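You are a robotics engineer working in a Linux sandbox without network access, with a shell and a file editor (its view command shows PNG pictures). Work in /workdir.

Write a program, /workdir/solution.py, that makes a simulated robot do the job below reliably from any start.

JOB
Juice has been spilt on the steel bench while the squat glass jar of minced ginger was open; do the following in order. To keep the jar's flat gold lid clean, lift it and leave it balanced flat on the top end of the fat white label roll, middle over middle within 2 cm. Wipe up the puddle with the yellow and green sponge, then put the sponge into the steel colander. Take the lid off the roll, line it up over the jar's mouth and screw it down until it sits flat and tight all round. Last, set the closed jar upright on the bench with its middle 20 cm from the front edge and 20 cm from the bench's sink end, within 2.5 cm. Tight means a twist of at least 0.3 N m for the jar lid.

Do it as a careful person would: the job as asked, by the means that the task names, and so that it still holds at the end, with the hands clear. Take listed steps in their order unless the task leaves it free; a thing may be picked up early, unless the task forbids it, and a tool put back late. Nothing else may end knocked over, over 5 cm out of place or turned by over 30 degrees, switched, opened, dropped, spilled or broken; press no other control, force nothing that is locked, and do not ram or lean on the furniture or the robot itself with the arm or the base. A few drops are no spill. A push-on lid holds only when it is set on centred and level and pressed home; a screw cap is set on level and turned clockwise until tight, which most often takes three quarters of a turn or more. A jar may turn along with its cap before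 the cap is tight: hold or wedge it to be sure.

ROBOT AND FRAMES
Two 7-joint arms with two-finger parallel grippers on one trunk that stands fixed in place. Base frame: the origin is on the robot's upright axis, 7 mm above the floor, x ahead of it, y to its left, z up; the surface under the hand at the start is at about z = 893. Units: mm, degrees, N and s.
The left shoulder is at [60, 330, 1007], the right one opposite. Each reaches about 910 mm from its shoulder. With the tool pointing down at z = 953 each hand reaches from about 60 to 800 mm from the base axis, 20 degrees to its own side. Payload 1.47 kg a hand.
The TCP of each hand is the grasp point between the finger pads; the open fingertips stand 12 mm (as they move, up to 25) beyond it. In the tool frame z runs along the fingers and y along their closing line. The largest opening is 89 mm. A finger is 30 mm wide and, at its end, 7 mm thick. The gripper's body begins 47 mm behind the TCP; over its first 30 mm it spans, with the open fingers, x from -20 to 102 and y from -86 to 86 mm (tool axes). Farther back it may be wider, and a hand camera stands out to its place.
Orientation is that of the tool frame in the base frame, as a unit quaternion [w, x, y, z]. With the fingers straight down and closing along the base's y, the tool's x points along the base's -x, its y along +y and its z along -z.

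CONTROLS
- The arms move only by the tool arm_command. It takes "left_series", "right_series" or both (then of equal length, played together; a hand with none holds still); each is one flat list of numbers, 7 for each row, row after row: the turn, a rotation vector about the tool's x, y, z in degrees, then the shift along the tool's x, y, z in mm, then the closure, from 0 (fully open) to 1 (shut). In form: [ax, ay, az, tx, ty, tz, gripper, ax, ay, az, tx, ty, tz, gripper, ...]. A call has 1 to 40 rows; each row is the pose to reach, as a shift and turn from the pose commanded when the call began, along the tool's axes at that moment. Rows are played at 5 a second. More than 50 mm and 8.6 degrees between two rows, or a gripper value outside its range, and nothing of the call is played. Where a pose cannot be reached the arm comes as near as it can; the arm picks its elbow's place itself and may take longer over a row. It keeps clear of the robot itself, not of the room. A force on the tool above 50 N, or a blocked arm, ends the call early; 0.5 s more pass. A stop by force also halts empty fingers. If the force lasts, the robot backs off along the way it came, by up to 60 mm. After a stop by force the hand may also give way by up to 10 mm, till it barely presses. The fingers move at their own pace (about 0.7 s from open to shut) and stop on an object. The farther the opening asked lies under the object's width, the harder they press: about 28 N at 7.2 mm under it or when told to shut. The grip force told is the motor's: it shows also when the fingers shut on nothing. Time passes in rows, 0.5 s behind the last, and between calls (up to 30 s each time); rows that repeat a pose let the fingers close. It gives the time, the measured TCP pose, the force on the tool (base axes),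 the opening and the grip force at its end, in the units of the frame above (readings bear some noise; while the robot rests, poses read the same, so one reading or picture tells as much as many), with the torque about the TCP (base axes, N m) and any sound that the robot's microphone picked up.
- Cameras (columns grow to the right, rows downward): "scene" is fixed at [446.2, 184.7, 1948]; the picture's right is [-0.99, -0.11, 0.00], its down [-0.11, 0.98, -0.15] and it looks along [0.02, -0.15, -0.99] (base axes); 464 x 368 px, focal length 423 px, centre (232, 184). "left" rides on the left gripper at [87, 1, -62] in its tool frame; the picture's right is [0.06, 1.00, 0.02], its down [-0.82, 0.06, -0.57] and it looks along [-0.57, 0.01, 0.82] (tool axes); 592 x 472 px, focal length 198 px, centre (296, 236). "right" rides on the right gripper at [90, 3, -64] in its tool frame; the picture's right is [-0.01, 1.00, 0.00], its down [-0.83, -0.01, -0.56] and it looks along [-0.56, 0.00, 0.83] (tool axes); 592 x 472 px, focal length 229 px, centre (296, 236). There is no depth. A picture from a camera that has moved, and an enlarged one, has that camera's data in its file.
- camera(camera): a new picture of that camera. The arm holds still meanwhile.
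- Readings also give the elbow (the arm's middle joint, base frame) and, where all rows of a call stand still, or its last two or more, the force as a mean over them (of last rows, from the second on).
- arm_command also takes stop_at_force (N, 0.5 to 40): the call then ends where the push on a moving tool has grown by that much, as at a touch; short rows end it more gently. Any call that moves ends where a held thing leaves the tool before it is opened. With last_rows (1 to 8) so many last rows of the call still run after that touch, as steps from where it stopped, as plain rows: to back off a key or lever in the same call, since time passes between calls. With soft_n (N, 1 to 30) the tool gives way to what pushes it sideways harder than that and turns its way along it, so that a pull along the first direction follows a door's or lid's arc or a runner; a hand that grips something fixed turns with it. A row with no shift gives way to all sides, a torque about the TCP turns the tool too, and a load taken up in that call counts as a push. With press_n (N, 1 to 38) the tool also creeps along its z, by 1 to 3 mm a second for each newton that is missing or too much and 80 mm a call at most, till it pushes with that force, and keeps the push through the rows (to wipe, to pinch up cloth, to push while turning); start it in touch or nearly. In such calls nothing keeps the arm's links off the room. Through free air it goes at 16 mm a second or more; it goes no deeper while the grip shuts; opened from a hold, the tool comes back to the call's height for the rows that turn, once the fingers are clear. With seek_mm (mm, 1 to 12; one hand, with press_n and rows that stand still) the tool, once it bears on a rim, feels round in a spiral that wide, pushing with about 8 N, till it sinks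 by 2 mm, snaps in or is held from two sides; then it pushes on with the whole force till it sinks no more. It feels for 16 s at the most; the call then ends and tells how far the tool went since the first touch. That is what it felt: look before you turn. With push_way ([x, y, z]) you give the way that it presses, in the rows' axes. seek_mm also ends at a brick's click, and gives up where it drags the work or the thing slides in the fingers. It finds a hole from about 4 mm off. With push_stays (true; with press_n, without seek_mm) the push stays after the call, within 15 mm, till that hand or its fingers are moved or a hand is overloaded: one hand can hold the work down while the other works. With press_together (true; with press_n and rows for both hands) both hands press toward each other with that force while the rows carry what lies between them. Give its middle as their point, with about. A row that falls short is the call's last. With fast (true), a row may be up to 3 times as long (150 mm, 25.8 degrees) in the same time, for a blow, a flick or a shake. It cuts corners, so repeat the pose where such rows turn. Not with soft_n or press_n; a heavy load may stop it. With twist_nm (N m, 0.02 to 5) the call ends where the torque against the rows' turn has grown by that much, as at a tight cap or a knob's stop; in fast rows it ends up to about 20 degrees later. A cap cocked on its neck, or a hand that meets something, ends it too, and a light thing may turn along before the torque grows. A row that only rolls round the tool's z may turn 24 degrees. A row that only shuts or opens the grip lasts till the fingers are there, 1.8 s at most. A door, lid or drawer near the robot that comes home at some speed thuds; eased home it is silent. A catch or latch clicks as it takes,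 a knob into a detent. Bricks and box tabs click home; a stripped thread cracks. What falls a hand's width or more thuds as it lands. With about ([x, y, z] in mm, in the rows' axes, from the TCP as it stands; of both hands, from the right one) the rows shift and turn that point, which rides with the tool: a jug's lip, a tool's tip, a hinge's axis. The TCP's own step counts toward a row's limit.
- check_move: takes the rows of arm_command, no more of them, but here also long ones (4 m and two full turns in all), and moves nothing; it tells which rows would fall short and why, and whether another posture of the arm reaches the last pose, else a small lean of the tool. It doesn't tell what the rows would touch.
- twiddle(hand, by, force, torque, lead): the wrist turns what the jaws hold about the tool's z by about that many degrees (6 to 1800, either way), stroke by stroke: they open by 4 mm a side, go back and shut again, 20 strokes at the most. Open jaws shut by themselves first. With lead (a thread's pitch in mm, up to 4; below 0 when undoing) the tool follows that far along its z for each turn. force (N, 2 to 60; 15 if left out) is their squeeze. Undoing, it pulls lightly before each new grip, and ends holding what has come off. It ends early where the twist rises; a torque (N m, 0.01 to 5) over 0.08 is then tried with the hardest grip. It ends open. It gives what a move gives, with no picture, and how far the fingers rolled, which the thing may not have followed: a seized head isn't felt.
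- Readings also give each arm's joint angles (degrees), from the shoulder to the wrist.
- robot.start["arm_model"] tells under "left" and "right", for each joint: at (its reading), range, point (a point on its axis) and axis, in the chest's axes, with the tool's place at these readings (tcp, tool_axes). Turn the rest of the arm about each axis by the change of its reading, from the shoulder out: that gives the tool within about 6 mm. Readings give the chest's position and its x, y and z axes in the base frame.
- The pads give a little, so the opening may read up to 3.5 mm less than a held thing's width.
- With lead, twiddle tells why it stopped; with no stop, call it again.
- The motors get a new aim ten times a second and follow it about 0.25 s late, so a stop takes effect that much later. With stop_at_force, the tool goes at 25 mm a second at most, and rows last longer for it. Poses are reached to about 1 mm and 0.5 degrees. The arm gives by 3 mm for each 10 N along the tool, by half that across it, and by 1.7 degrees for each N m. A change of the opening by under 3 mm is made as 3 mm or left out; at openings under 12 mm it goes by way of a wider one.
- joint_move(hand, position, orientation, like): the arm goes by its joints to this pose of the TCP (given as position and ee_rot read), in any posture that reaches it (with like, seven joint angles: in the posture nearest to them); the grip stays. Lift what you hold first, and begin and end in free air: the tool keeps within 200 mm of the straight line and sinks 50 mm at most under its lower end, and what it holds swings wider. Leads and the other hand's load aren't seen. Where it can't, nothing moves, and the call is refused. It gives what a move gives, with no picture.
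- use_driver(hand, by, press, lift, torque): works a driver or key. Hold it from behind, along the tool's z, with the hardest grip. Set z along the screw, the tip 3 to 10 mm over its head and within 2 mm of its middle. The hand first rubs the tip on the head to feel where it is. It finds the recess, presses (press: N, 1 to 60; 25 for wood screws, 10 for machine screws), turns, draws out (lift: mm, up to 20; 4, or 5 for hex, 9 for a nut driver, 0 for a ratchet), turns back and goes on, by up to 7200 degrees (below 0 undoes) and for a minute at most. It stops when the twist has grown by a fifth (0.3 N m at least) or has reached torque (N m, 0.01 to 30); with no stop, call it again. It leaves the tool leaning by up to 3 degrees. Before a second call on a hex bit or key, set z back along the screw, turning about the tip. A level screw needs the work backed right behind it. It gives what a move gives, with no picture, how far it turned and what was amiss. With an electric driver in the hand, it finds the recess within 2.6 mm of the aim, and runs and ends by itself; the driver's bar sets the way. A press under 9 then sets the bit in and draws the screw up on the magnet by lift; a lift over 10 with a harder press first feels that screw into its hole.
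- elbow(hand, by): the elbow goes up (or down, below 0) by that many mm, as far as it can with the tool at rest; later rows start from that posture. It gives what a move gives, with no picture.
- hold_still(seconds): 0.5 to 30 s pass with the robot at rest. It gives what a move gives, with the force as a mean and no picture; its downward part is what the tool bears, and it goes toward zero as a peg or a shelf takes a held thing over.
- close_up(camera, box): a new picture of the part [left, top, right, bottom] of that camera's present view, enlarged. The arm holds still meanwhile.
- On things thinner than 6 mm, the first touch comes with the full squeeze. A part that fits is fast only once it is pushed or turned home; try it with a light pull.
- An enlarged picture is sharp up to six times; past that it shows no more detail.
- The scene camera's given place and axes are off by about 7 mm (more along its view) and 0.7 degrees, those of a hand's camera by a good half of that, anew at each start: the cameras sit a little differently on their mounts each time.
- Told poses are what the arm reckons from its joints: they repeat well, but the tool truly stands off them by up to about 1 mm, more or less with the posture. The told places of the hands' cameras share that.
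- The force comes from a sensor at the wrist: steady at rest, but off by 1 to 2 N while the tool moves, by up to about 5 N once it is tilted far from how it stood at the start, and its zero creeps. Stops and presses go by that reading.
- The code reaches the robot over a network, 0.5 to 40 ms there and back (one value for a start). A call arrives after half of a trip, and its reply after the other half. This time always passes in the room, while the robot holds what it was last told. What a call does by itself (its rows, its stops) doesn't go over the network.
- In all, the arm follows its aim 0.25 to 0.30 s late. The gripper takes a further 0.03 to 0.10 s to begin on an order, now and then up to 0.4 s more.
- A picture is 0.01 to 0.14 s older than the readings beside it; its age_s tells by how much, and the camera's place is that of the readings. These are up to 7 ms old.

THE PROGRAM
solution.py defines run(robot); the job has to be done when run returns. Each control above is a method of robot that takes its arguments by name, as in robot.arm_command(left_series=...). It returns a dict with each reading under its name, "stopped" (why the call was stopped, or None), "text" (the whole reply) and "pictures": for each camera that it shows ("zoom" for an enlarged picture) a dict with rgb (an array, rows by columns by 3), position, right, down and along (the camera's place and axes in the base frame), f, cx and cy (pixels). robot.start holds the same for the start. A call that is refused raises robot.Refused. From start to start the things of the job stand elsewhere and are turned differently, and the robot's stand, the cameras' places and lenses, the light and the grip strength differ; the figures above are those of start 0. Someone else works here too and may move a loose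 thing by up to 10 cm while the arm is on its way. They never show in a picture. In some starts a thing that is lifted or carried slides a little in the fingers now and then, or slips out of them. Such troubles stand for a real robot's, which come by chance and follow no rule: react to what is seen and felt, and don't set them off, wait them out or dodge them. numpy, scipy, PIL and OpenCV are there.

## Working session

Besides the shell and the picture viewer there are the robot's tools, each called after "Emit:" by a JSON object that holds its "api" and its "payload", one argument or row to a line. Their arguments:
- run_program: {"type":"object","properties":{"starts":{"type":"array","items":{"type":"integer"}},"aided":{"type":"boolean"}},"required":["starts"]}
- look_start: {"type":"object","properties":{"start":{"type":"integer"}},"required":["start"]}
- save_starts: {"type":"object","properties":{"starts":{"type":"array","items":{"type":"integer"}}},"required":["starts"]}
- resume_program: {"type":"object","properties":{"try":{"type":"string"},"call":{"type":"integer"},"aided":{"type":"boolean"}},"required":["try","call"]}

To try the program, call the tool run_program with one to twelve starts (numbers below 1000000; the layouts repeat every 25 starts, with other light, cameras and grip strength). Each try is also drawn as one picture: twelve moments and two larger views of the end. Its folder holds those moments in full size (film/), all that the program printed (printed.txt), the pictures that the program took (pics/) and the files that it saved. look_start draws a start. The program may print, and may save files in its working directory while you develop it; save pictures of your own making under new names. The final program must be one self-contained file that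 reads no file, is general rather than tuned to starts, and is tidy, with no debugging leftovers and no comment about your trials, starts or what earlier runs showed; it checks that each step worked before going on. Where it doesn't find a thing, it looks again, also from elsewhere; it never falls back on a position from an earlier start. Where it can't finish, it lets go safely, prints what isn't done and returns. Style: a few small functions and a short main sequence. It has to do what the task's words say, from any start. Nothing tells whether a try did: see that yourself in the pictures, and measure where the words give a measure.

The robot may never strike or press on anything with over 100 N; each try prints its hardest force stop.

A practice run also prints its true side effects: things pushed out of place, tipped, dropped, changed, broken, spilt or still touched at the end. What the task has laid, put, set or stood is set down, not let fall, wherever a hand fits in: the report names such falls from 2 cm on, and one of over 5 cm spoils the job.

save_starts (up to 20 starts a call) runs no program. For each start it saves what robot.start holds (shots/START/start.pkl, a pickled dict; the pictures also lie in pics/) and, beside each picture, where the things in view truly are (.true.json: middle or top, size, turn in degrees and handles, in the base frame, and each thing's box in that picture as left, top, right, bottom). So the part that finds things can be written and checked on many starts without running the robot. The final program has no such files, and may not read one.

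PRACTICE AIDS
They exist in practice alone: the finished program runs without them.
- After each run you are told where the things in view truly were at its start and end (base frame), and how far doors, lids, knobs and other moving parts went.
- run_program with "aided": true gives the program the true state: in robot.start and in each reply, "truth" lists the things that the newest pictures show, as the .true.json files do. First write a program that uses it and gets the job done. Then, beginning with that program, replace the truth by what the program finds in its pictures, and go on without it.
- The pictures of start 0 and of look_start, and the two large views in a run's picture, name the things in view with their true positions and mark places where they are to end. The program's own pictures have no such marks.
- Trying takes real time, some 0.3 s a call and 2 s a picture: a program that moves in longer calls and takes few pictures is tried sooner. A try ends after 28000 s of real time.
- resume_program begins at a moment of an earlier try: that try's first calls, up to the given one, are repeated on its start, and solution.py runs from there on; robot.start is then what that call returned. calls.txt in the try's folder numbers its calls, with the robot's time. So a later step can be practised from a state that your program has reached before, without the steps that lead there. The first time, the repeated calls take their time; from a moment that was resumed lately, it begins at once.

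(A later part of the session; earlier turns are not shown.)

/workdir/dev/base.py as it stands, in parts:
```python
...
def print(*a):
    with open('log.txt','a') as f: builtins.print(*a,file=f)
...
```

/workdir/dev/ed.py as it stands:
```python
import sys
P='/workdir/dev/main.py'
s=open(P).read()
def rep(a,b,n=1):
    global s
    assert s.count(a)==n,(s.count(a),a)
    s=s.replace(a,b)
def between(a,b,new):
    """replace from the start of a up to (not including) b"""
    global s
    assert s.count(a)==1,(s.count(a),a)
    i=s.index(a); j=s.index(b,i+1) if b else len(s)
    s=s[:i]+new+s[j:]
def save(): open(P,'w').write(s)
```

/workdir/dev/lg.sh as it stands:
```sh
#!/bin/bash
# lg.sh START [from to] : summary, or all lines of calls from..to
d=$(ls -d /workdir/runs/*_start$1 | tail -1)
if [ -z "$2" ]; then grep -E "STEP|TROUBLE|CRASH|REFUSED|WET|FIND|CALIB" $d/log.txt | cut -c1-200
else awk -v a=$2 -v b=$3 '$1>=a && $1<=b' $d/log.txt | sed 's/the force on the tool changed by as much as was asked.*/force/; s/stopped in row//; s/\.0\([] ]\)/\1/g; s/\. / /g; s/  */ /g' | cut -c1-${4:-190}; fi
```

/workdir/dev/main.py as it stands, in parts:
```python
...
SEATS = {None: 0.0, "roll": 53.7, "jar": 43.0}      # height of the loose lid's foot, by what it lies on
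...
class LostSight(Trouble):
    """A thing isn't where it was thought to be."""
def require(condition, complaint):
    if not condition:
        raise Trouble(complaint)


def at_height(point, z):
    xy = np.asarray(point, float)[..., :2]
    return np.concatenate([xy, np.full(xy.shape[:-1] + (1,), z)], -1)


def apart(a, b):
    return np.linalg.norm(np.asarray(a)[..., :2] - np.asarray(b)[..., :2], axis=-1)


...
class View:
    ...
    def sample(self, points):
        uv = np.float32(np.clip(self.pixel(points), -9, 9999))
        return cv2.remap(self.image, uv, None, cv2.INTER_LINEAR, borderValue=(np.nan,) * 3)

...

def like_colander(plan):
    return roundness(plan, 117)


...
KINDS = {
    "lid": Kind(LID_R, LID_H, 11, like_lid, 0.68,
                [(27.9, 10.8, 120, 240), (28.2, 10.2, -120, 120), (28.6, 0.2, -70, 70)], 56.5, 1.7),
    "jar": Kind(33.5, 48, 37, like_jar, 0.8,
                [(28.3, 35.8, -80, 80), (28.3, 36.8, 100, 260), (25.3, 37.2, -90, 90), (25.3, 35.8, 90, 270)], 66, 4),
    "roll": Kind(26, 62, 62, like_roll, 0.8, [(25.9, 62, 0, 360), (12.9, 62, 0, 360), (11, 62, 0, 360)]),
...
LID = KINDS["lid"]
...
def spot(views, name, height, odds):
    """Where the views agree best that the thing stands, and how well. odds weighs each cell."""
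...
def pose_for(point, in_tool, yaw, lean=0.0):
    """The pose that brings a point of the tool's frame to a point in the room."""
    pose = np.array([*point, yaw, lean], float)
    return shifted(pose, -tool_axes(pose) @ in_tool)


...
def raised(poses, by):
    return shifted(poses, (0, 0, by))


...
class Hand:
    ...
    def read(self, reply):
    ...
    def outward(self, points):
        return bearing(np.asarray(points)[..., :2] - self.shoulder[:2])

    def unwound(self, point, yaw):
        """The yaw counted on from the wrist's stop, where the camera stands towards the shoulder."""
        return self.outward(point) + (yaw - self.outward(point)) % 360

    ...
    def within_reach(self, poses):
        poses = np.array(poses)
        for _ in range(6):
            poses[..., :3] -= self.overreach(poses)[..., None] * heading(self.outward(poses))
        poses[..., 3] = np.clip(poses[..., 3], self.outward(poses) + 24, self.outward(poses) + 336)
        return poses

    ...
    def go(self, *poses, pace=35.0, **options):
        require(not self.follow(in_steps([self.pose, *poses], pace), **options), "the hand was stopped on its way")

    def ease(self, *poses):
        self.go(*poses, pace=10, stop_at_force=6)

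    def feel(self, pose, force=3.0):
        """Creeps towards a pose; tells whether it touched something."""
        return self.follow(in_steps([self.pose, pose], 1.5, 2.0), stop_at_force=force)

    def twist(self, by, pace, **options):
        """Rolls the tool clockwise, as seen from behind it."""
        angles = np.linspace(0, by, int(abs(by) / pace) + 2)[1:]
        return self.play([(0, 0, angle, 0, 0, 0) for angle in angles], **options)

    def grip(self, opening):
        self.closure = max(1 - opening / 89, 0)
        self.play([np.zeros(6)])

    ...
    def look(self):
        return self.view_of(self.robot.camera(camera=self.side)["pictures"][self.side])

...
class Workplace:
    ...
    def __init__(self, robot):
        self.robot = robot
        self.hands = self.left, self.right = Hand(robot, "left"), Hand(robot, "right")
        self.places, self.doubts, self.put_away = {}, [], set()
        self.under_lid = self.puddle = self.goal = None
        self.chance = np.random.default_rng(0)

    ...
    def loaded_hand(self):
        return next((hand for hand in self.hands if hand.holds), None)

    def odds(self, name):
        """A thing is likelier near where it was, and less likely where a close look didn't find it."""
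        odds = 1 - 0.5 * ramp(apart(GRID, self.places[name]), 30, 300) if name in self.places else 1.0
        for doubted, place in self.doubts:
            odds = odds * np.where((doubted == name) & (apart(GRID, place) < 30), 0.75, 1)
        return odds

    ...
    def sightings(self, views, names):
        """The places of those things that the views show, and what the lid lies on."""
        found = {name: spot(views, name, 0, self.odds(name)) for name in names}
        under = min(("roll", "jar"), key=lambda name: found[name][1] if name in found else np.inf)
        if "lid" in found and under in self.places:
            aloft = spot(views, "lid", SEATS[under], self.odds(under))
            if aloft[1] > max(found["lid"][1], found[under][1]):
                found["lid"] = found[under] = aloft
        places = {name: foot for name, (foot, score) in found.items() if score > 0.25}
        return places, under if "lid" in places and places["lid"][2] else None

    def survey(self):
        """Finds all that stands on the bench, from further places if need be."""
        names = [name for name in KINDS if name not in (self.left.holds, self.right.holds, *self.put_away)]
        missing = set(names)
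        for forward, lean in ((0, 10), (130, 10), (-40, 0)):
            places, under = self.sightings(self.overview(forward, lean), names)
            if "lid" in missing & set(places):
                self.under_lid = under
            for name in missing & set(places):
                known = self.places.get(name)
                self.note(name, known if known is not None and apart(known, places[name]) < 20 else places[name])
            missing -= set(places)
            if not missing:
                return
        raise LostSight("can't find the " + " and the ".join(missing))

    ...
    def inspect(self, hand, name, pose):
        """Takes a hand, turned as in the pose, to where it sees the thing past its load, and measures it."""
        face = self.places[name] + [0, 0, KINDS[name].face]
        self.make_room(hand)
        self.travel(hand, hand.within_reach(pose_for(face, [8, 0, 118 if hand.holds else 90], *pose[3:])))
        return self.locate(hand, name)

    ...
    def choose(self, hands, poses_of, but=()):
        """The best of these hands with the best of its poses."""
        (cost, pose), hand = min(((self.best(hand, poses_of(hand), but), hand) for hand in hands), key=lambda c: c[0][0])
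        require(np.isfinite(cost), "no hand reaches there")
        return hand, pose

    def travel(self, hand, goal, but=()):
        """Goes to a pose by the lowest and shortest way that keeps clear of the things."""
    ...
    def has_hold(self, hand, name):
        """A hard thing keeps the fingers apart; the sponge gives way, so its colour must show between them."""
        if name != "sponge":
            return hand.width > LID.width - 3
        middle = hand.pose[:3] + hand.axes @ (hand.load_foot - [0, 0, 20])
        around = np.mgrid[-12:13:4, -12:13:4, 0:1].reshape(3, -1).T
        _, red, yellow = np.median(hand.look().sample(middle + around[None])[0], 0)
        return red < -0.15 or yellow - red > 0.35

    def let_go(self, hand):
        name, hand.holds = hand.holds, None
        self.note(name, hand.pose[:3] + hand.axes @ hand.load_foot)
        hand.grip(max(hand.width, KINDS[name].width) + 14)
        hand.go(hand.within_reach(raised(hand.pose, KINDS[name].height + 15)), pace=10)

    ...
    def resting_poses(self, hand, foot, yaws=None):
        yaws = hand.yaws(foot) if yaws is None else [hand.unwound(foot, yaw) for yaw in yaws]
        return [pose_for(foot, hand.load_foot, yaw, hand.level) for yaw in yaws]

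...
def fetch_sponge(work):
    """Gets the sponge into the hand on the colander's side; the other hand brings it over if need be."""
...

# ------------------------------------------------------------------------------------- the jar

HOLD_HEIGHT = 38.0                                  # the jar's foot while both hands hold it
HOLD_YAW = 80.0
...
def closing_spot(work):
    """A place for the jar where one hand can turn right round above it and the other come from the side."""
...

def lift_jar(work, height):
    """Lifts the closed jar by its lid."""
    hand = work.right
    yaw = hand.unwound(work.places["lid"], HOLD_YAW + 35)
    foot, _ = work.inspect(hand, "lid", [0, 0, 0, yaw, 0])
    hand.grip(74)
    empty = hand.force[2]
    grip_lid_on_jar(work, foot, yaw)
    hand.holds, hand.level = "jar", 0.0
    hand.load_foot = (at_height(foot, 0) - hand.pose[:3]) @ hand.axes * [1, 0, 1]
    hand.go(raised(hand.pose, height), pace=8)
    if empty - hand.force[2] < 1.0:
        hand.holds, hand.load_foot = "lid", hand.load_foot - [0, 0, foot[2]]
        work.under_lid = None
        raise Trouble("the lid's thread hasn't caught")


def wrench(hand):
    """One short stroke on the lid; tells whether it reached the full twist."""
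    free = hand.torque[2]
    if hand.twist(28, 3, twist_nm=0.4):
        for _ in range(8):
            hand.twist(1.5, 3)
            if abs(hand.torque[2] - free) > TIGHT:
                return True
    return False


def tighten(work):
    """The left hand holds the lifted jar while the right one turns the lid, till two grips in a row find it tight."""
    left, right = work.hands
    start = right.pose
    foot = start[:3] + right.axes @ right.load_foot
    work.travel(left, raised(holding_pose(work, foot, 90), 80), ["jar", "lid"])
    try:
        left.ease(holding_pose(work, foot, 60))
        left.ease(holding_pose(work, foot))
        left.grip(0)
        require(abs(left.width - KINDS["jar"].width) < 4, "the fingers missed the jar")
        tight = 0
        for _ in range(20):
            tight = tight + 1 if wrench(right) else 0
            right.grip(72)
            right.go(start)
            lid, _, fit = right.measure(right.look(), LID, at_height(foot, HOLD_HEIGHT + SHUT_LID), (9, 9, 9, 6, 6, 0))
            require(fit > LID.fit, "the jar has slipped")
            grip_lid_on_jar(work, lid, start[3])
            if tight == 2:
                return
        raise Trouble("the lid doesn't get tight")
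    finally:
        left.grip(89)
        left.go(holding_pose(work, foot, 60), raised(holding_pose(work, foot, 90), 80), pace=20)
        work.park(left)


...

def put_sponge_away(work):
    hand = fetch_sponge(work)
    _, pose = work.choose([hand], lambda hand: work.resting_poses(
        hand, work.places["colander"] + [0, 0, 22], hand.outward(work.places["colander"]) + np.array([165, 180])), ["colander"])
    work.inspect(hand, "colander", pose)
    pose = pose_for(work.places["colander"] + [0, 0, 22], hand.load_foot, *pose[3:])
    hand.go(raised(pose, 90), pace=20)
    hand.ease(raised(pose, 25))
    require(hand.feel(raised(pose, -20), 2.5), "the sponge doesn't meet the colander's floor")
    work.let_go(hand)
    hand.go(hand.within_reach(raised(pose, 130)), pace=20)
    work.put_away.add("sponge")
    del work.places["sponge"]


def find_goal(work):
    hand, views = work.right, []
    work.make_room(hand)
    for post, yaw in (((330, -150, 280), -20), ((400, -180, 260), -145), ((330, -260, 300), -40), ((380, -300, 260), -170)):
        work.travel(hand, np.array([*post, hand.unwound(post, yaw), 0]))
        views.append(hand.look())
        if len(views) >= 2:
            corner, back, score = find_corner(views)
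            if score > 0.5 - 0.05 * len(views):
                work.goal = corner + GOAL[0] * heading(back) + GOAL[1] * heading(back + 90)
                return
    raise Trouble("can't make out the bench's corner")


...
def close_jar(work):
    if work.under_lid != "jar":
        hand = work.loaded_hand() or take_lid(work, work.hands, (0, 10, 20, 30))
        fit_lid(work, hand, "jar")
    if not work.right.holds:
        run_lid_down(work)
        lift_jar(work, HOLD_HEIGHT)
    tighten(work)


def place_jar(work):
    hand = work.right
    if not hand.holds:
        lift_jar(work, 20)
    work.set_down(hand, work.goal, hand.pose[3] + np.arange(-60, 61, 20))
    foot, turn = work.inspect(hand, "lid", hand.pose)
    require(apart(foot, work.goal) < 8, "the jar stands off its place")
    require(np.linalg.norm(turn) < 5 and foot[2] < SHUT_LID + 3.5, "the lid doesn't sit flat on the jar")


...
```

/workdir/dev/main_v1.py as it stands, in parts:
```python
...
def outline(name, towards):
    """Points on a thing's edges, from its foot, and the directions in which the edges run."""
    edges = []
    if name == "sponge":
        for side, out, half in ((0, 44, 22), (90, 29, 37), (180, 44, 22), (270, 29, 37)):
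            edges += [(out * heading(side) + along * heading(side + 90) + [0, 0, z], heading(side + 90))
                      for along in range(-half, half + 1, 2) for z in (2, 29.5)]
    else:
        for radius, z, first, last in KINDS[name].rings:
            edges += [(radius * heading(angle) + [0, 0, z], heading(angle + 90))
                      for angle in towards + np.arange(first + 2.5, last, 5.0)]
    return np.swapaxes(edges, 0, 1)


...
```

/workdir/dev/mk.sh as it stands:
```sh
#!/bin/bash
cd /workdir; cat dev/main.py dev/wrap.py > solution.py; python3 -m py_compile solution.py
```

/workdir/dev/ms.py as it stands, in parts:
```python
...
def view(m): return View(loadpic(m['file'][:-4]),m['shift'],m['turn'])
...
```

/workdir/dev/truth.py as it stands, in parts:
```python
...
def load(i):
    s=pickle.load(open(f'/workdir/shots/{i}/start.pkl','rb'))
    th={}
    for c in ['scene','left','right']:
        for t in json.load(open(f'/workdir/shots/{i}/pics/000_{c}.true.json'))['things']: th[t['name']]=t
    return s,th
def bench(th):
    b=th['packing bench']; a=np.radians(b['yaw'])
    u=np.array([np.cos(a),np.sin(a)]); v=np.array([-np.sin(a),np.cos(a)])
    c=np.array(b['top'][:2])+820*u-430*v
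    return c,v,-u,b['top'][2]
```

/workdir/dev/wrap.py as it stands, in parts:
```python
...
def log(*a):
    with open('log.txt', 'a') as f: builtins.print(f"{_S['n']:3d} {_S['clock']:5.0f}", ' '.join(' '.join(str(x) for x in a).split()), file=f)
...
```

```bash
cd /workdir && cat dev/truth.py; cat runs/025_start19/printed.txt | head -3 | cut -c1-200; cat > dev/ev.py <<'E'
import sys,re,glob,pickle; sys.path.insert(0,'/workdir/dev')
import numpy as np
from truth import bench
np.set_printoptions(precision=1,suppress=True,linewidth=200)
for d in sorted(sum((glob.glob('/workdir/runs/'+p) for p in sys.argv[1:]),[]),key=lambda d:(d.split('_')[0],int(d.split('start')[1]))):
    L=open(d+'/log.txt').read(); M=pickle.load(open(d+'/meas.pkl','rb')) or []
    o=d.split('/')[-1]
    T=M[-1]['truth'] if M else {}
    if 'packing bench' in T:
        c,v,u,z=bench(T); e=np.array(T['ginger jar']['centre'][:2])-np.array(c[:2]); o+=f" goal err {e@v[:2]-200:.0f},{e@u[:2]-200:.0f}"
    o+=' wet '+','.join(re.findall(r'WET_CELLS \(?(\d+)',L))
    o+=' corner '+','.join(re.findall(r'FIND_CORNER.*\((0\.\d+)\)',L))
    tz=[float(x) for x in re.findall(r'wrench/twist.*Tz (\S+)',L)]; o+=f" Tz {max(tz or [0]):.2f} strokes {len(re.findall('tighten/grip_lid_on_jar/grip',L))} spins {len(re.findall('run_lid_down/twist',L))}"
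    o+=' minfit '+' '.join(f"{n[:3]} {min([m['got'][2] for m in M if m['name']==n] or [9]):.2f}" for n in ('lid','jar','roll','sponge','colander'))
    F=[np.linalg.norm([float(x) for x in f.split()]) for f in re.findall(r' F \[([^\]]*)\]',L)]; o+=f" F {max(F):.0f}"
    o+=' '+' '.join(set(re.findall(r"heard: [^']*",L)))
    print(o)
E
python3 dev/ev.py '019_*' '020_*' '025_*'; dev/lg.sh 14 149 153 200;  dev/lg.sh 15 67 74 200
```

```text
import json,pickle,numpy as np
def load(i):
    s=pickle.load(open(f'/workdir/shots/{i}/start.pkl','rb'))
    th={}
    for c in ['scene','left','right']:
        for t in json.load(open(f'/workdir/shots/{i}/pics/000_{c}.true.json'))['things']: th[t['name']]=t
    return s,th
def bench(th):
    b=th['packing bench']; a=np.radians(b['yaw'])
    u=np.array([np.cos(a),np.sin(a)]); v=np.array([-np.sin(a),np.cos(a)])
    c=np.array(b['top'][:2])+820*u-430*v
    return c,v,-u,b['top'][2]
281 calls; troubles []
019_start0 goal err 6,0 wet 1347,0 corner 0.78 Tz 0.72 strokes 3 spins 2 minfit lid 0.98 jar 1.24 rol 1.33 spo 1.42 col 0.93 F 14 heard: thud
019_start1 goal err 2,2 wet 1308,0 corner 0.62 Tz 0.65 strokes 3 spins 3 minfit lid 0.99 jar 1.31 rol 1.30 spo 1.43 col 1.00 F 15 
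019_start2 goal err -2,4 wet 1351,0 corner 0.69 Tz 0.90 strokes 3 spins 3 minfit lid 1.04 jar 1.29 rol 1.29 spo 1.45 col 1.01 F 15 
019_start11 goal err 134,182 wet 1371,0 corner 0.71 Tz 0.00 strokes 0 spins 0 minfit lid 1.08 jar 1.27 rol 1.33 spo 1.46 col 1.07 F 5 
020_start3 goal err -2,5 wet 1398,0 corner 0.75 Tz 0.95 strokes 3 spins 1 minfit lid 1.06 jar 1.30 rol 1.35 spo 1.51 col 1.00 F 15 
020_start4 goal err 2,2 wet 1353,0 corner 0.65 Tz 0.73 strokes 3 spins 1 minfit lid 1.02 jar 1.31 rol 1.33 spo 1.41 col 1.00 F 15 
020_start5 goal err -119,459 wet  corner  Tz 0.00 strokes 0 spins 0 minfit lid 0.90 jar 9.00 rol 1.26 spo 9.00 col 9.00 F 5 heard: thud
020_start6 goal err -3,5 wet 1307,0 corner 0.64 Tz 0.94 strokes 3 spins 1 minfit lid 1.05 jar 1.28 rol 1.39 spo 1.42 col 0.99 F 14 
020_start7 goal err 4,1 wet 1315,0 corner 0.79 Tz 0.85 strokes 3 spins 1 minfit lid 1.07 jar 1.22 rol 1.34 spo 1.45 col 0.99 F 15 
020_start8 goal err 4,4 wet 1317,0 corner 0.82 Tz 0.79 strokes 3 spins 1 minfit lid 0.94 jar 1.18 rol 1.27 spo 1.36 col 1.03 F 15 
020_start9 goal err -2,5 wet 1379,0 corner 0.7 Tz 0.96 strokes 3 spins 1 minfit lid 1.02 jar 1.28 rol 1.30 spo 1.37 col 1.02 F 15 
020_start10 goal err 7,1 wet 1299,0 corner 0.81 Tz 0.75 strokes 3 spins 1 minfit lid 0.87 jar 1.28 rol 1.38 spo 1.39 col 1.00 F 13 
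025_start11 goal err 6,2 wet 1372,0 corner 0.71 Tz 0.91 strokes 3 spins 1 minfit lid 1.08 jar 1.25 rol 1.33 spo 1.46 col 1.06 F 13 
025_start12 goal err 4,5 wet 1327,0 corner 0.71 Tz 0.94 strokes 3 spins 1 minfit lid 1.06 jar 1.27 rol 1.27 spo 1.43 col 1.02 F 14 
025_start13 goal err 5,2 wet 1312,0 corner 0.71 Tz 0.88 strokes 3 spins 1 minfit lid 1.06 jar 1.25 rol 1.34 spo 1.39 col 1.01 F 13 
025_start14 goal err -2,4 wet 1364,0 corner 0.65 Tz 0.91 strokes 3 spins 1 minfit lid 1.03 jar 1.28 rol 1.34 spo 1.36 col 1.00 F 15 
025_start15 goal err 3,6 wet 1349,0 corner 0.71 Tz 0.80 strokes 3 spins 1 minfit lid 1.01 jar 1.28 rol 1.27 spo 1.34 col 0.97 F 14 heard: thud
025_start17 goal err -1,4 wet 1346,0 corner 0.72 Tz 0.70 strokes 4 spins 1 minfit lid 0.91 jar 1.18 rol 1.32 spo 1.40 col 0.96 F 13 
025_start18 goal err 2,4 wet 1337,0 corner 0.77 Tz 0.82 strokes 3 spins 1 minfit lid 1.06 jar 1.29 rol 1.34 spo 1.35 col 1.01 F 14 
025_start19 goal err 7,1 wet 1339,0 corner 0.86 Tz 0.90 strokes 3 spins 1 minfit lid 1.00 jar 1.26 rol 1.25 spo 1.37 col 1.03 F 16 
149 225 SEE r jar [234.1 1.4 -0.2] [0 0 0.] 1.35 err [ 0.1 0.4 -0.2] tilt 0 yaw -46.0
150 226 r bring_jar_near/take/grip [244.9 -1.7 127.3 376.3 0 ] F [-0.3 -0.2 0.4] Tz 0.01 w 88.8
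151 228 r bring_jar_near/take/ease/go [233.9 1.4 81.3 376.3 -0.1] F [-0.4 0 0.6] Tz 0.01 w 88.8
152 231 r bring_jar_near/take/ease/go [234.5 1.7 52.3 376.3 -0 ] F [-0.4 -0.3 1.2] Tz -0.01 w 88.8 5 (right hand): the force on the tool changed by as muc
152 231 TROUBLE the hand was stopped on its way ring_jar_near/take/ease/go/require
153 232 l recover [269 429.9 300.1 75.8 0 ] F [ 0.4 0.3 -0.3] Tz 0.01 w 73.9
 67 81 SEE r hollow [345.6 -12.8 0.3] [0 0 0.] 0.03 err [0.6 0.2 0.3] tilt 0 yaw -126.0
 68 82 r est_lid_on_roll/take_lid/take/grip [338.7 -10.3 100.6 347.7 9.9] F [-0.6 -0.3 0.1] Tz 0.02 w 74.8
 69 85 r _lid_on_roll/take_lid/take/ease/go [345.3 -13 44.1 348.2 10.2] F [-0.5 -0.3 0 ] Tz 0.02 w 74.8
 70 86 r _lid_on_roll/take_lid/take/ease/go [345.5 -13.1 25.3 348.3 9.8] F [-0.8 -0.2 0.4] Tz 0.02 w 74.8
 71 88 r est_lid_on_roll/take_lid/take/grip [345.5 -13.1 25.6 348.3 9.8] F [-0.8 -0.1 0.5] Tz 0.02 w 56.8
 72 89 r rest_lid_on_roll/take_lid/take/go [345.9 -12.6 50.1 347.7 10.3] F [-0.2 -0.1 0 ] Tz 0.01 w 56.8
 73 93 r lid_on_roll/fit_lid/inspect/travel [ 634.3 -117.5 165 333.9 9.9] F [0.3 0.1 0.2] Tz 0.00 w 0 18 (right hand): the held thing left the tool; the comm ['heard: thud']
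 73 93 TROUBLE the hand was stopped on its way oll/fit_lid/inspect/travel/require
 74 94 l recover [271 430.7 299.5 75.5 -0.3] F [ 0.1 0 -0.6] Tz -0.01 w 88.7
```

Emit:
{"api": "run_program", "payload": {
  "starts": [20,21,22,23,24,41,25,30],
  "aided": true
}}

```text
start 20: the program ran to its end; ended at 410 s after 283 calls; force stops 0; side effects: none; picture: runs/026_start20/film.png
truly, at the start (base frame, mm): jar lid middle [330.0, -43.0, 909.0], turned -108.0 degrees; full label roll middle [499.0, 99.0, 935.0], turned -143.0 degrees; sponge middle [708.0, -180.0, 920.0]; colander middle [669.0, 237.0, 966.0], turned -84.0 degrees; ginger jar middle [371.0, 106.0, 928.0], turned 117.0 degrees; packing bench top [584.0, 471.0, 904.0], turned -85.0 degrees
truly, at the end (base frame, mm): jar lid middle [406.0, -162.0, 950.0], turned -15.0 degrees; full label roll middle [505.0, 101.0, 935.0], turned -142.0 degrees; sponge middle [667.0, 237.0, 942.0]; colander middle [669.0, 237.0, 966.0], turned -84.0 degrees; ginger jar middle [406.0, -162.0, 928.0], turned 98.0 degrees; packing bench top [584.0, 471.0, 904.0], turned -85.0 degrees; returned clamshell lid middle [520.0, 554.0, 973.0], turned to -0.0 degrees (shut 0.0, open 150.0); strawberry middle [466.0, 562.0, 923.0], turned 63.0 degrees; mouldy strawberry middle [518.0, 524.0, 921.0], turned -122.0 degrees; returned clamshell middle [520.0, 554.0, 929.0], turned -27.0 degrees; strawberry middle [551.0, 517.0, 923.0], turned 61.0 degrees; strawberry middle [575.0, 547.0, 923.0], turned -116.0 degrees
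truly, parts that move: returned clamshell lid turns from 0 (shut) to 150 (open) degrees: -0 at the start, -0 to -0 on the way, -0 at the end; spray bottle trigger turns from 0 (shut) to 20 (open) degrees: -0 at the start, -0 to -0 on the way, -0 at the end
283 calls; troubles []

start 21: the program ran to its end; ended at 380 s after 263 calls; force stops 0; side effects: none; picture: runs/026_start21/film.png
truly, at the start (base frame, mm): jar lid middle [325.0, 59.0, 900.0], turned -122.0 degrees; full label roll middle [467.0, -112.0, 925.0], turned 32.0 degrees; sponge middle [252.0, -143.0, 910.0]; colander middle [653.0, 297.0, 957.0], turned -82.0 degrees; ginger jar middle [356.0, 311.0, 918.0], turned 14.0 degrees; packing bench top [611.0, 527.0, 894.0], turned -91.0 degrees
truly, at the end (base frame, mm): jar lid middle [373.0, -87.0, 940.0], turned -27.0 degrees; full label roll middle [472.0, -114.0, 925.0], turned 32.0 degrees; sponge middle [652.0, 297.0, 932.0]; colander middle [653.0, 297.0, 957.0], turned -82.0 degrees; ginger jar middle [373.0, -87.0, 918.0], turned -10.0 degrees; packing bench top [611.0, 527.0, 894.0], turned -91.0 degrees; returned clamshell lid middle [567.0, 550.0, 964.0], turned to -0.0 degrees (shut 0.0, open 150.0); mouldy strawberry middle [548.0, 526.0, 911.0], turned -156.0 degrees; strawberry middle [527.0, 587.0, 914.0], turned 28.0 degrees; strawberry middle [571.0, 502.0, 913.0], turned 27.0 degrees; returned clamshell middle [567.0, 550.0, 920.0], turned -62.0 degrees; strawberry middle [561.0, 596.0, 913.0], turned -154.0 degrees; strawberry middle [587.0, 566.0, 912.0], turned 28.0 degrees; strawberry middle [608.0, 513.0, 912.0], turned -151.0 degrees
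truly, parts that move: returned clamshell lid turns from 0 (shut) to 150 (open) degrees: -0 at the start, -0 to -0 on the way, -0 at the end
263 calls; troubles []

start 22: the program ran to its end; ended at 401 s after 281 calls; force stops 0; side effects: none; picture: runs/026_start22/film.png
truly, at the start (base frame, mm): jar lid middle [329.0, -13.0, 901.0], turned -48.0 degrees; full label roll middle [504.0, 184.0, 927.0], turned -61.0 degrees; sponge middle [583.0, -314.0, 912.0]; colander middle [676.0, 203.0, 958.0], turned -107.0 degrees; ginger jar middle [265.0, 261.0, 920.0], turned 102.0 degrees; packing bench top [624.0, 448.0, 896.0], turned -92.0 degrees
truly, at the end (base frame, mm): jar lid middle [374.0, -162.0, 942.0], turned 63.0 degrees; full label roll middle [510.0, 187.0, 927.0], turned -61.0 degrees; sponge middle [674.0, 204.0, 934.0]; colander middle [676.0, 203.0, 958.0], turned -107.0 degrees; ginger jar middle [374.0, -162.0, 920.0], turned 70.0 degrees; packing bench top [624.0, 448.0, 896.0], turned -92.0 degrees; strawberry middle [514.0, 497.0, 915.0], turned -46.0 degrees; returned clamshell lid middle [559.0, 516.0, 965.0], turned to -0.0 degrees (shut 0.0, open 150.0); strawberry middle [536.0, 466.0, 915.0], turned 137.0 degrees; mouldy strawberry middle [530.0, 527.0, 912.0], turned 131.0 degrees; returned clamshell middle [559.0, 516.0, 921.0], turned -135.0 degrees; strawberry middle [580.0, 501.0, 914.0], turned -45.0 degrees; strawberry middle [582.0, 565.0, 914.0], turned -45.0 degrees; strawberry middle [601.0, 535.0, 914.0], turned 134.0 degrees
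truly, parts that move: returned clamshell lid turns from 0 (shut) to 150 (open) degrees: -0 at the start, -0 to -0 on the way, -0 at the end; soap dispenser pump slides from 0 (shut) to 12 (open) mm: -0 at the start, -0 to -0 on the way, -0 at the end; spray bottle trigger turns from 0 (shut) to 20 (open) degrees: -0 at the start, -0 to -0 on the way, -0 at the end
281 calls; troubles []

start 23: the program ran to its end; ended at 374 s after 265 calls; force stops 0; side effects: none; picture: runs/026_start23/film.png
truly, at the start (base frame, mm): jar lid middle [354.0, -6.0, 909.0], turned -142.0 degrees; full label roll middle [473.0, -212.0, 934.0], turned 43.0 degrees; sponge middle [265.0, -243.0, 920.0]; colander middle [728.0, 189.0, 966.0], turned -87.0 degrees; ginger jar middle [338.0, 127.0, 927.0], turned 167.0 degrees; packing bench top [685.0, 436.0, 903.0], turned -96.0 degrees
truly, at the end (base frame, mm): jar lid middle [393.0, -152.0, 949.0], turned -18.0 degrees; full label roll middle [477.0, -215.0, 934.0], turned 43.0 degrees; sponge middle [727.0, 188.0, 942.0]; colander middle [728.0, 189.0, 966.0], turned -87.0 degrees; ginger jar middle [393.0, -152.0, 927.0], turned 158.0 degrees; packing bench top [685.0, 436.0, 903.0], turned -96.0 degrees; strawberry middle [610.0, 516.0, 922.0], turned 43.0 degrees
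truly, parts that move: returned clamshell lid turns from 0 (shut) to 150 (open) degrees: -0 at the start, -0 to -0 on the way, -0 at the end
265 calls; troubles []

start 24: the program ran to its end; ended at 407 s after 280 calls; force stops 0; side effects: none; picture: runs/026_start24/film.png
truly, at the start (base frame, mm): jar lid middle [361.0, 53.0, 905.0], turned -76.0 degrees; full label roll middle [441.0, 38.0, 931.0], turned -88.0 degrees; sponge middle [758.0, -139.0, 916.0]; colander middle [714.0, 321.0, 962.0], turned -108.0 degrees; ginger jar middle [349.0, 243.0, 924.0], turned 81.0 degrees; packing bench top [641.0, 536.0, 900.0], turned -88.0 degrees
truly, at the end (base frame, mm): jar lid middle [434.0, -87.0, 946.0], turned 25.0 degrees; full label roll middle [446.0, 39.0, 931.0], turned -88.0 degrees; sponge middle [714.0, 321.0, 938.0]; colander middle [714.0, 321.0, 962.0], turned -108.0 degrees; ginger jar middle [434.0, -87.0, 924.0], turned 50.0 degrees; packing bench top [641.0, 536.0, 900.0], turned -88.0 degrees
truly, parts that move: soap dispenser pump slides from 0 (shut) to 12 (open) mm: -0 at the start, -0 to -0 on the way, -0 at the end; spray bottle trigger turns from 0 (shut) to 20 (open) degrees: -0 at the start, -0 to -0 on the way, -0 at the end; returned clamshell lid turns from 0 (shut) to 150 (open) degrees: -0 at the start, -0 to -0 on the way, -0 at the end
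280 calls; troubles []

start 41: the program ran to its end; ended at 378 s after 263 calls; force stops 0; side effects: none; picture: runs/026_start41/film.png
truly, at the start (base frame, mm): jar lid middle [354.0, 22.0, 906.0], turned -60.0 degrees; full label roll middle [773.0, -77.0, 932.0], turned 124.0 degrees; sponge middle [521.0, 6.0, 917.0]; colander middle [672.0, 307.0, 963.0], turned -104.0 degrees; ginger jar middle [349.0, 198.0, 925.0], turned 24.0 degrees; packing bench top [596.0, 522.0, 901.0], turned -86.0 degrees
truly, at the end (base frame, mm): jar lid middle [413.0, -111.0, 947.0], turned 45.0 degrees; full label roll middle [777.0, -78.0, 932.0], turned 124.0 degrees; sponge middle [668.0, 308.0, 939.0]; colander middle [672.0, 307.0, 963.0], turned -104.0 degrees; ginger jar middle [413.0, -111.0, 925.0], turned 11.0 degrees; packing bench top [596.0, 522.0, 901.0], turned -86.0 degrees; returned clamshell lid middle [582.0, 559.0, 970.0], turned to -0.0 degrees (shut 0.0, open 150.0); strawberry middle [558.0, 516.0, 920.0], turned -8.0 degrees; mouldy strawberry middle [552.0, 549.0, 918.0], turned 169.0 degrees; strawberry middle [595.0, 505.0, 919.0], turned 175.0 degrees; returned clamshell middle [582.0, 559.0, 927.0], turned -96.0 degrees; strawberry middle [570.0, 612.0, 920.0], turned -6.0 degrees
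truly, parts that move: returned clamshell lid turns from 0 (shut) to 150 (open) degrees: -0 at the start, -0 to -0 on the way, -0 at the end; spray bottle trigger turns from 0 (shut) to 20 (open) degrees: -0 at the start, -0 to -0 on the way, -0 at the end; soap dispenser pump slides from 0 (shut) to 14 (open) mm: -0 at the start, -0 to -0 on the way, -0 at the end
263 calls; troubles []

start 25: the program ran to its end; ended at 474 s after 307 calls; force stops 0; side effects: none; picture: runs/026_start25/film.png
truly, at the start (base frame, mm): jar lid middle [404.0, -72.0, 899.0], turned -68.0 degrees; full label roll middle [662.0, 3.0, 924.0], turned 149.0 degrees; sponge middle [704.0, -223.0, 909.0]; colander middle [732.0, 188.0, 956.0], turned -94.0 degrees; ginger jar middle [431.0, 252.0, 917.0], turned -156.0 degrees; packing bench top [649.0, 420.0, 893.0], turned -86.0 degrees
truly, at the end (base frame, mm): jar lid middle [469.0, -213.0, 939.0], turned -151.0 degrees; full label roll middle [664.0, 9.0, 924.0], turned 149.0 degrees; sponge middle [731.0, 188.0, 931.0]; colander middle [732.0, 188.0, 956.0], turned -94.0 degrees; ginger jar middle [469.0, -213.0, 917.0], turned 166.0 degrees; packing bench top [649.0, 420.0, 893.0], turned -86.0 degrees; returned clamshell lid middle [596.0, 469.0, 963.0], turned to -0.0 degrees (shut 0.0, open 150.0); stirring paddle middle [324.0, 672.0, 898.0], turned -126.0 degrees; mouldy strawberry middle [571.0, 450.0, 910.0], turned -172.0 degrees; strawberry middle [567.0, 515.0, 913.0], turned 13.0 degrees; strawberry middle [586.0, 421.0, 912.0], turned 11.0 degrees; returned clamshell middle [596.0, 469.0, 919.0], turned -78.0 degrees; strawberry middle [602.0, 515.0, 913.0], turned -169.0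 degrees
truly, parts that move: returned clamshell lid turns from 0 (shut) to 150 (open) degrees: -0 at the start, -0 to -0 on the way, -0 at the end; spray bottle trigger turns from 0 (shut) to 20 (open) degrees: -0 at the start, -0 to -0 on the way, -0 at the end
307 calls; troubles ['194:the hand was stopped on its way']

start 30: the program ran to its end; ended at 394 s after 265 calls; force stops 0; side effects: none; picture: runs/026_start30/film.png
truly, at the start (base frame, mm): jar lid middle [292.0, 62.0, 897.0], turned -43.0 degrees; full label roll middle [596.0, 51.0, 922.0], turned 169.0 degrees; sponge middle [260.0, -171.0, 908.0]; colander middle [630.0, 290.0, 954.0], turned -98.0 degrees; ginger jar middle [228.0, 369.0, 915.0], turned -176.0 degrees; packing bench top [577.0, 530.0, 892.0], turned -90.0 degrees
truly, at the end (base frame, mm): jar lid middle [352.0, -86.0, 937.0], turned 38.0 degrees; full label roll middle [600.0, 55.0, 922.0], turned 170.0 degrees; sponge middle [629.0, 289.0, 930.0]; colander middle [630.0, 290.0, 954.0], turned -98.0 degrees; ginger jar middle [352.0, -86.0, 915.0], turned 131.0 degrees; strawberry middle [488.0, 538.0, 910.0], turned -59.0 degrees; returned clamshell lid middle [536.0, 546.0, 961.0], turned to -0.0 degrees (shut 0.0, open 150.0); strawberry middle [503.0, 502.0, 909.0], turned 124.0 degrees; returned clamshell middle [536.0, 546.0, 917.0], turned -148.0 degrees; strawberry middle [554.0, 527.0, 911.0], turned -58.0 degrees; strawberry middle [570.0, 588.0, 910.0], turned -57.0 degrees; strawberry middle [582.0, 555.0, 910.0], turned 121.0 degrees
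truly, parts that move: returned clamshell lid turns from 0 (shut) to 150 (open) degrees: -0 at the start, -0 to -0 on the way, -0 at the end; spray bottle trigger turns from 0 (shut) to 20 (open) degrees: -0 at the start, -0 to -0 on the way, -0 at the end
265 calls; troubles []
```

```bash
cd /workdir; python3 dev/ev.py '026_*'
```

```text
026_start20 goal err -2,5 wet 1329,0 corner 0.71 Tz 0.83 strokes 3 spins 1 minfit lid 1.04 jar 1.26 rol 1.36 spo 1.45 col 0.96 F 15 
026_start21 goal err 3,2 wet 1326,0 corner 0.77 Tz 0.84 strokes 3 spins 1 minfit lid 1.05 jar 1.28 rol 1.30 spo 1.44 col 1.00 F 15 
026_start22 goal err 1,2 wet 1309,0 corner 0.57 Tz 0.66 strokes 3 spins 1 minfit lid 0.92 jar 1.20 rol 1.33 spo 1.36 col 0.97 F 15 
026_start23 goal err 1,5 wet 1293,0 corner 0.76 Tz 0.77 strokes 3 spins 1 minfit lid 1.02 jar 1.28 rol 1.28 spo 1.46 col 1.03 F 14 
026_start24 goal err 1,5 wet 1275,0 corner 0.73 Tz 0.80 strokes 3 spins 1 minfit lid 1.03 jar 1.21 rol 1.30 spo 1.36 col 1.03 F 14 
026_start25 goal err 6,1 wet 1319,0 corner 0.67 Tz 0.71 strokes 3 spins 1 minfit lid 1.07 jar 1.30 rol 1.32 spo 1.46 col 0.97 F 15 
026_start30 goal err 5,4 wet 1302,0 corner 0.62 Tz 0.79 strokes 3 spins 1 minfit lid 1.07 jar 1.29 rol 1.37 spo 1.48 col 1.01 F 13 
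026_start41 goal err 3,1 wet 1321,0 corner 0.72 Tz 0.80 strokes 3 spins 1 minfit lid 0.95 jar 1.22 rol 1.36 spo 1.43 col 1.04 F 15 
```

```bash
cd /workdir && cat > dev/ev2.py <<'E'
import sys,re,glob,collections
import numpy as np
S=collections.defaultdict(list)
for d in sorted(sum((glob.glob('/workdir/runs/'+p) for p in sys.argv[1:]),[])):
    L=open(d+'/log.txt').read(); st=d.split('start')[1]
    G=collections.defaultdict(list)
    for n,name,p,sc,err in re.findall(r'^ *(\d+) +\d+ spot 3 (\w+) \[([^\]]*)\] (\S+) err \[([^\]]*)\]',L,re.M):
        G[n].append((name,np.array(p.split(),float),float(sc),np.array(err.split(),float)))
    for n,g in G.items():
        onroll=any(x[0]=='lid' and x[1][2]==0 and x[3][2]<-45 for x in g)
        for name,p,sc,err in g:
            key=name+('_up' if p[2] else '')+('|covered' if onroll and name in('lid','roll') else '')
            S[key].append((sc,round(float(np.hypot(*err[:2]))),st))
    a=re.findall(r'jar_near/set_down/feel \[([^\]]*)\]',L); b=re.findall(r'place_jar/set_down/feel \[([^\]]*)\]',L)
    if a and b: S['spot-goal'].append((round(float(np.hypot(*(np.array(a[-1].split(),float)-np.array(b[-1].split(),float))[:2]))),0,st))
for k,v in S.items():
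    v.sort(); print(k,len(v),'low',v[:3],'high',v[-2:],'maxerr',sorted(v,key=lambda x:x[1])[-2:])
E
python3 dev/ev2.py '019_*' '020_*' '025_*' '026_*'
cat > /tmp/e.py <<'E'
import sys; sys.path.insert(0,'/workdir/dev')
from ed import *
rep('self.places, self.doubts, self.put_away = {}, [], set()','self.places, self.doubts, self.on_bench = {}, [], list(KINDS)')
rep('[name for name in KINDS if name not in (self.left.holds, self.right.holds, *self.put_away)]','[name for name in self.on_bench if name not in (self.left.holds, self.right.holds)]')
between('''        if name != "sponge":
            return hand.width''','    def let_go','''        if name == "sponge":
            return shows_sponge(hand.look(), hand.pose[:3] + hand.axes @ (hand.load_foot - [0, 0, 20]))
        return hand.closure == 1 and hand.width > LID.width - 3

''')
rep('''def like_colander(plan):''','''def shows_sponge(view, point):
    _, red, yellow = np.median(view.sample(point + np.mgrid[-12:13:4, -12:13:4, 0:1].T[0]), (0, 1))
    return red < -0.15 or yellow - red > 0.35


def like_colander(plan):''')
between('def put_sponge_away','def find_goal','''def put_sponge_away(work):
    if work.loaded_hand() or apart(work.places["sponge"], work.places["colander"]) > 70:
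        lay_in_colander(work, fetch_sponge(work))
    work.on_bench.remove("sponge")
    del work.places["sponge"]


''')
rep('''# ------------------------------------------------------------------------------------- the jar
''','''def lay_in_colander(work, hand):
    floor = [0, 0, 22]
    yaws = hand.outward(work.places["colander"]) + np.array([165, 180])
    _, pose = work.choose([hand], lambda hand: work.resting_poses(hand, work.places["colander"] + floor, yaws), ["colander"])
    work.inspect(hand, "colander", pose)
    pose = pose_for(work.places["colander"] + floor, hand.load_foot, *pose[3:])
    hand.go(raised(pose, 90), pace=20)
    hand.ease(raised(pose, 25))
    require(hand.feel(raised(pose, -20), 2.5), "the sponge doesn't meet the colander's floor")
    work.let_go(hand)
    hand.go(hand.within_reach(raised(pose, 130)), pace=20)
    require(shows_sponge(hand.look(), at_height(work.places["colander"], 50)), "the sponge isn't in the colander")


# ------------------------------------------------------------------------------------- the jar
''')
rep('''        for _ in range(8):
            hand.twist(1.5, 3)''','''        for _ in range(12):
            hand.twist(1.1, 3)''')
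rep('''    start = right.pose
    foot = start[:3] + right.axes @ right.load_foot
''','''    foot = closing_spot(work)
    start = pose_for(at_height(foot, HOLD_HEIGHT), right.load_foot, right.unwound(foot, HOLD_YAW + 35))
    work.travel(right, start)
''')
rep('''    finally:
        left.grip(89)''','''    finally:
        right.grip(0)
        left.grip(89)''')
rep('def lift_jar(work, height):','def lift_jar(work):')
rep('hand.go(raised(hand.pose, height), pace=8)','hand.go(raised(hand.pose, 18), pace=6)')
rep('lift_jar(work, HOLD_HEIGHT)','lift_jar(work)')
rep('lift_jar(work, 20)','lift_jar(work)')
save()
E
python3 /tmp/e.py; dev/mk.sh
```

```text
lid 62 low [(0.47, 9, '2'), (0.48, 21, '0'), (0.68, 9, '22')] high [(0.99, 3, '1'), (0.99, 3, '19')] maxerr [(0.48, 21, '0'), (0.83, 170, '5')]
jar 173 low [(0.18, 20, '2'), (0.18, 630, '0'), (0.46, 1, '5')] high [(1.34, 6, '9'), (1.34, 9, '9')] maxerr [(1.01, 26, '6'), (0.18, 630, '0')]
roll 62 low [(0.4, 4, '25'), (0.41, 7, '17'), (0.42, 2, '25')] high [(0.86, 3, '14'), (0.86, 3, '6')] maxerr [(0.83, 11, '4'), (0.45, 17, '8')]
sponge 86 low [(0.85, 2, '15'), (0.86, 4, '24'), (0.87, 2, '24')] high [(1.24, 17, '18'), (1.24, 19, '18')] maxerr [(0.93, 18, '22'), (1.24, 19, '18')]
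colander 173 low [(0.43, 14, '30'), (0.5, 18, '8'), (0.52, 6, '9')] high [(0.84, 9, '24'), (0.95, 3, '17')] maxerr [(0.5, 18, '8'), (0.63, 18, '20')]
lid_up 34 low [(0.16, 174, '41'), (0.17, 164, '5'), (0.18, 18, '30')] high [(0.82, 1, '0'), (0.83, 2, '2')] maxerr [(0.23, 310, '3'), (0.29, 313, '13')]
lid|covered 111 low [(0.17, 12, '2'), (0.17, 380, '2'), (0.18, 12, '2')] high [(0.42, 30, '22'), (0.43, 36, '22')] maxerr [(0.17, 380, '2'), (0.18, 380, '2')]
roll|covered 111 low [(0.14, 57, '19'), (0.14, 633, '21'), (0.15, 45, '19')] high [(0.23, 205, '22'), (0.25, 210, '3')] maxerr [(0.19, 831, '41'), (0.19, 831, '41')]
lid_up|covered 111 low [(0.32, 7, '17'), (0.32, 12, '17'), (0.35, 3, '41')] high [(0.95, 4, '12'), (0.95, 4, '12')] maxerr [(0.87, 9, '4'), (0.32, 12, '17')]
spot-goal 26 low [(75, 0, '30'), (106, 0, '12'), (111, 0, '2')] high [(244, 0, '25'), (245, 0, '0')] maxerr [(244, 0, '25'), (245, 0, '0')]
```

```bash
cd /workdir && cat > /tmp/e.py <<'E'
import sys; sys.path.insert(0,'/workdir/dev')
from ed import *
rep('''spot(views, "lid", SEATS[under], self.odds(under))''','''spot(views, "lid", SEATS[under], self.odds(under) * (1.5 if under == self.under_lid else 1))''')
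rep('''        raise LostSight("can't find the " + " and the ".join(missing))''','''        require(missing <= set(self.places), "can't find the " + " and the ".join(missing))''')
save()
E
python3 /tmp/e.py; dev/mk.sh; cp dev/main.py dev/main_v2.py
```

```text
(no output)
```

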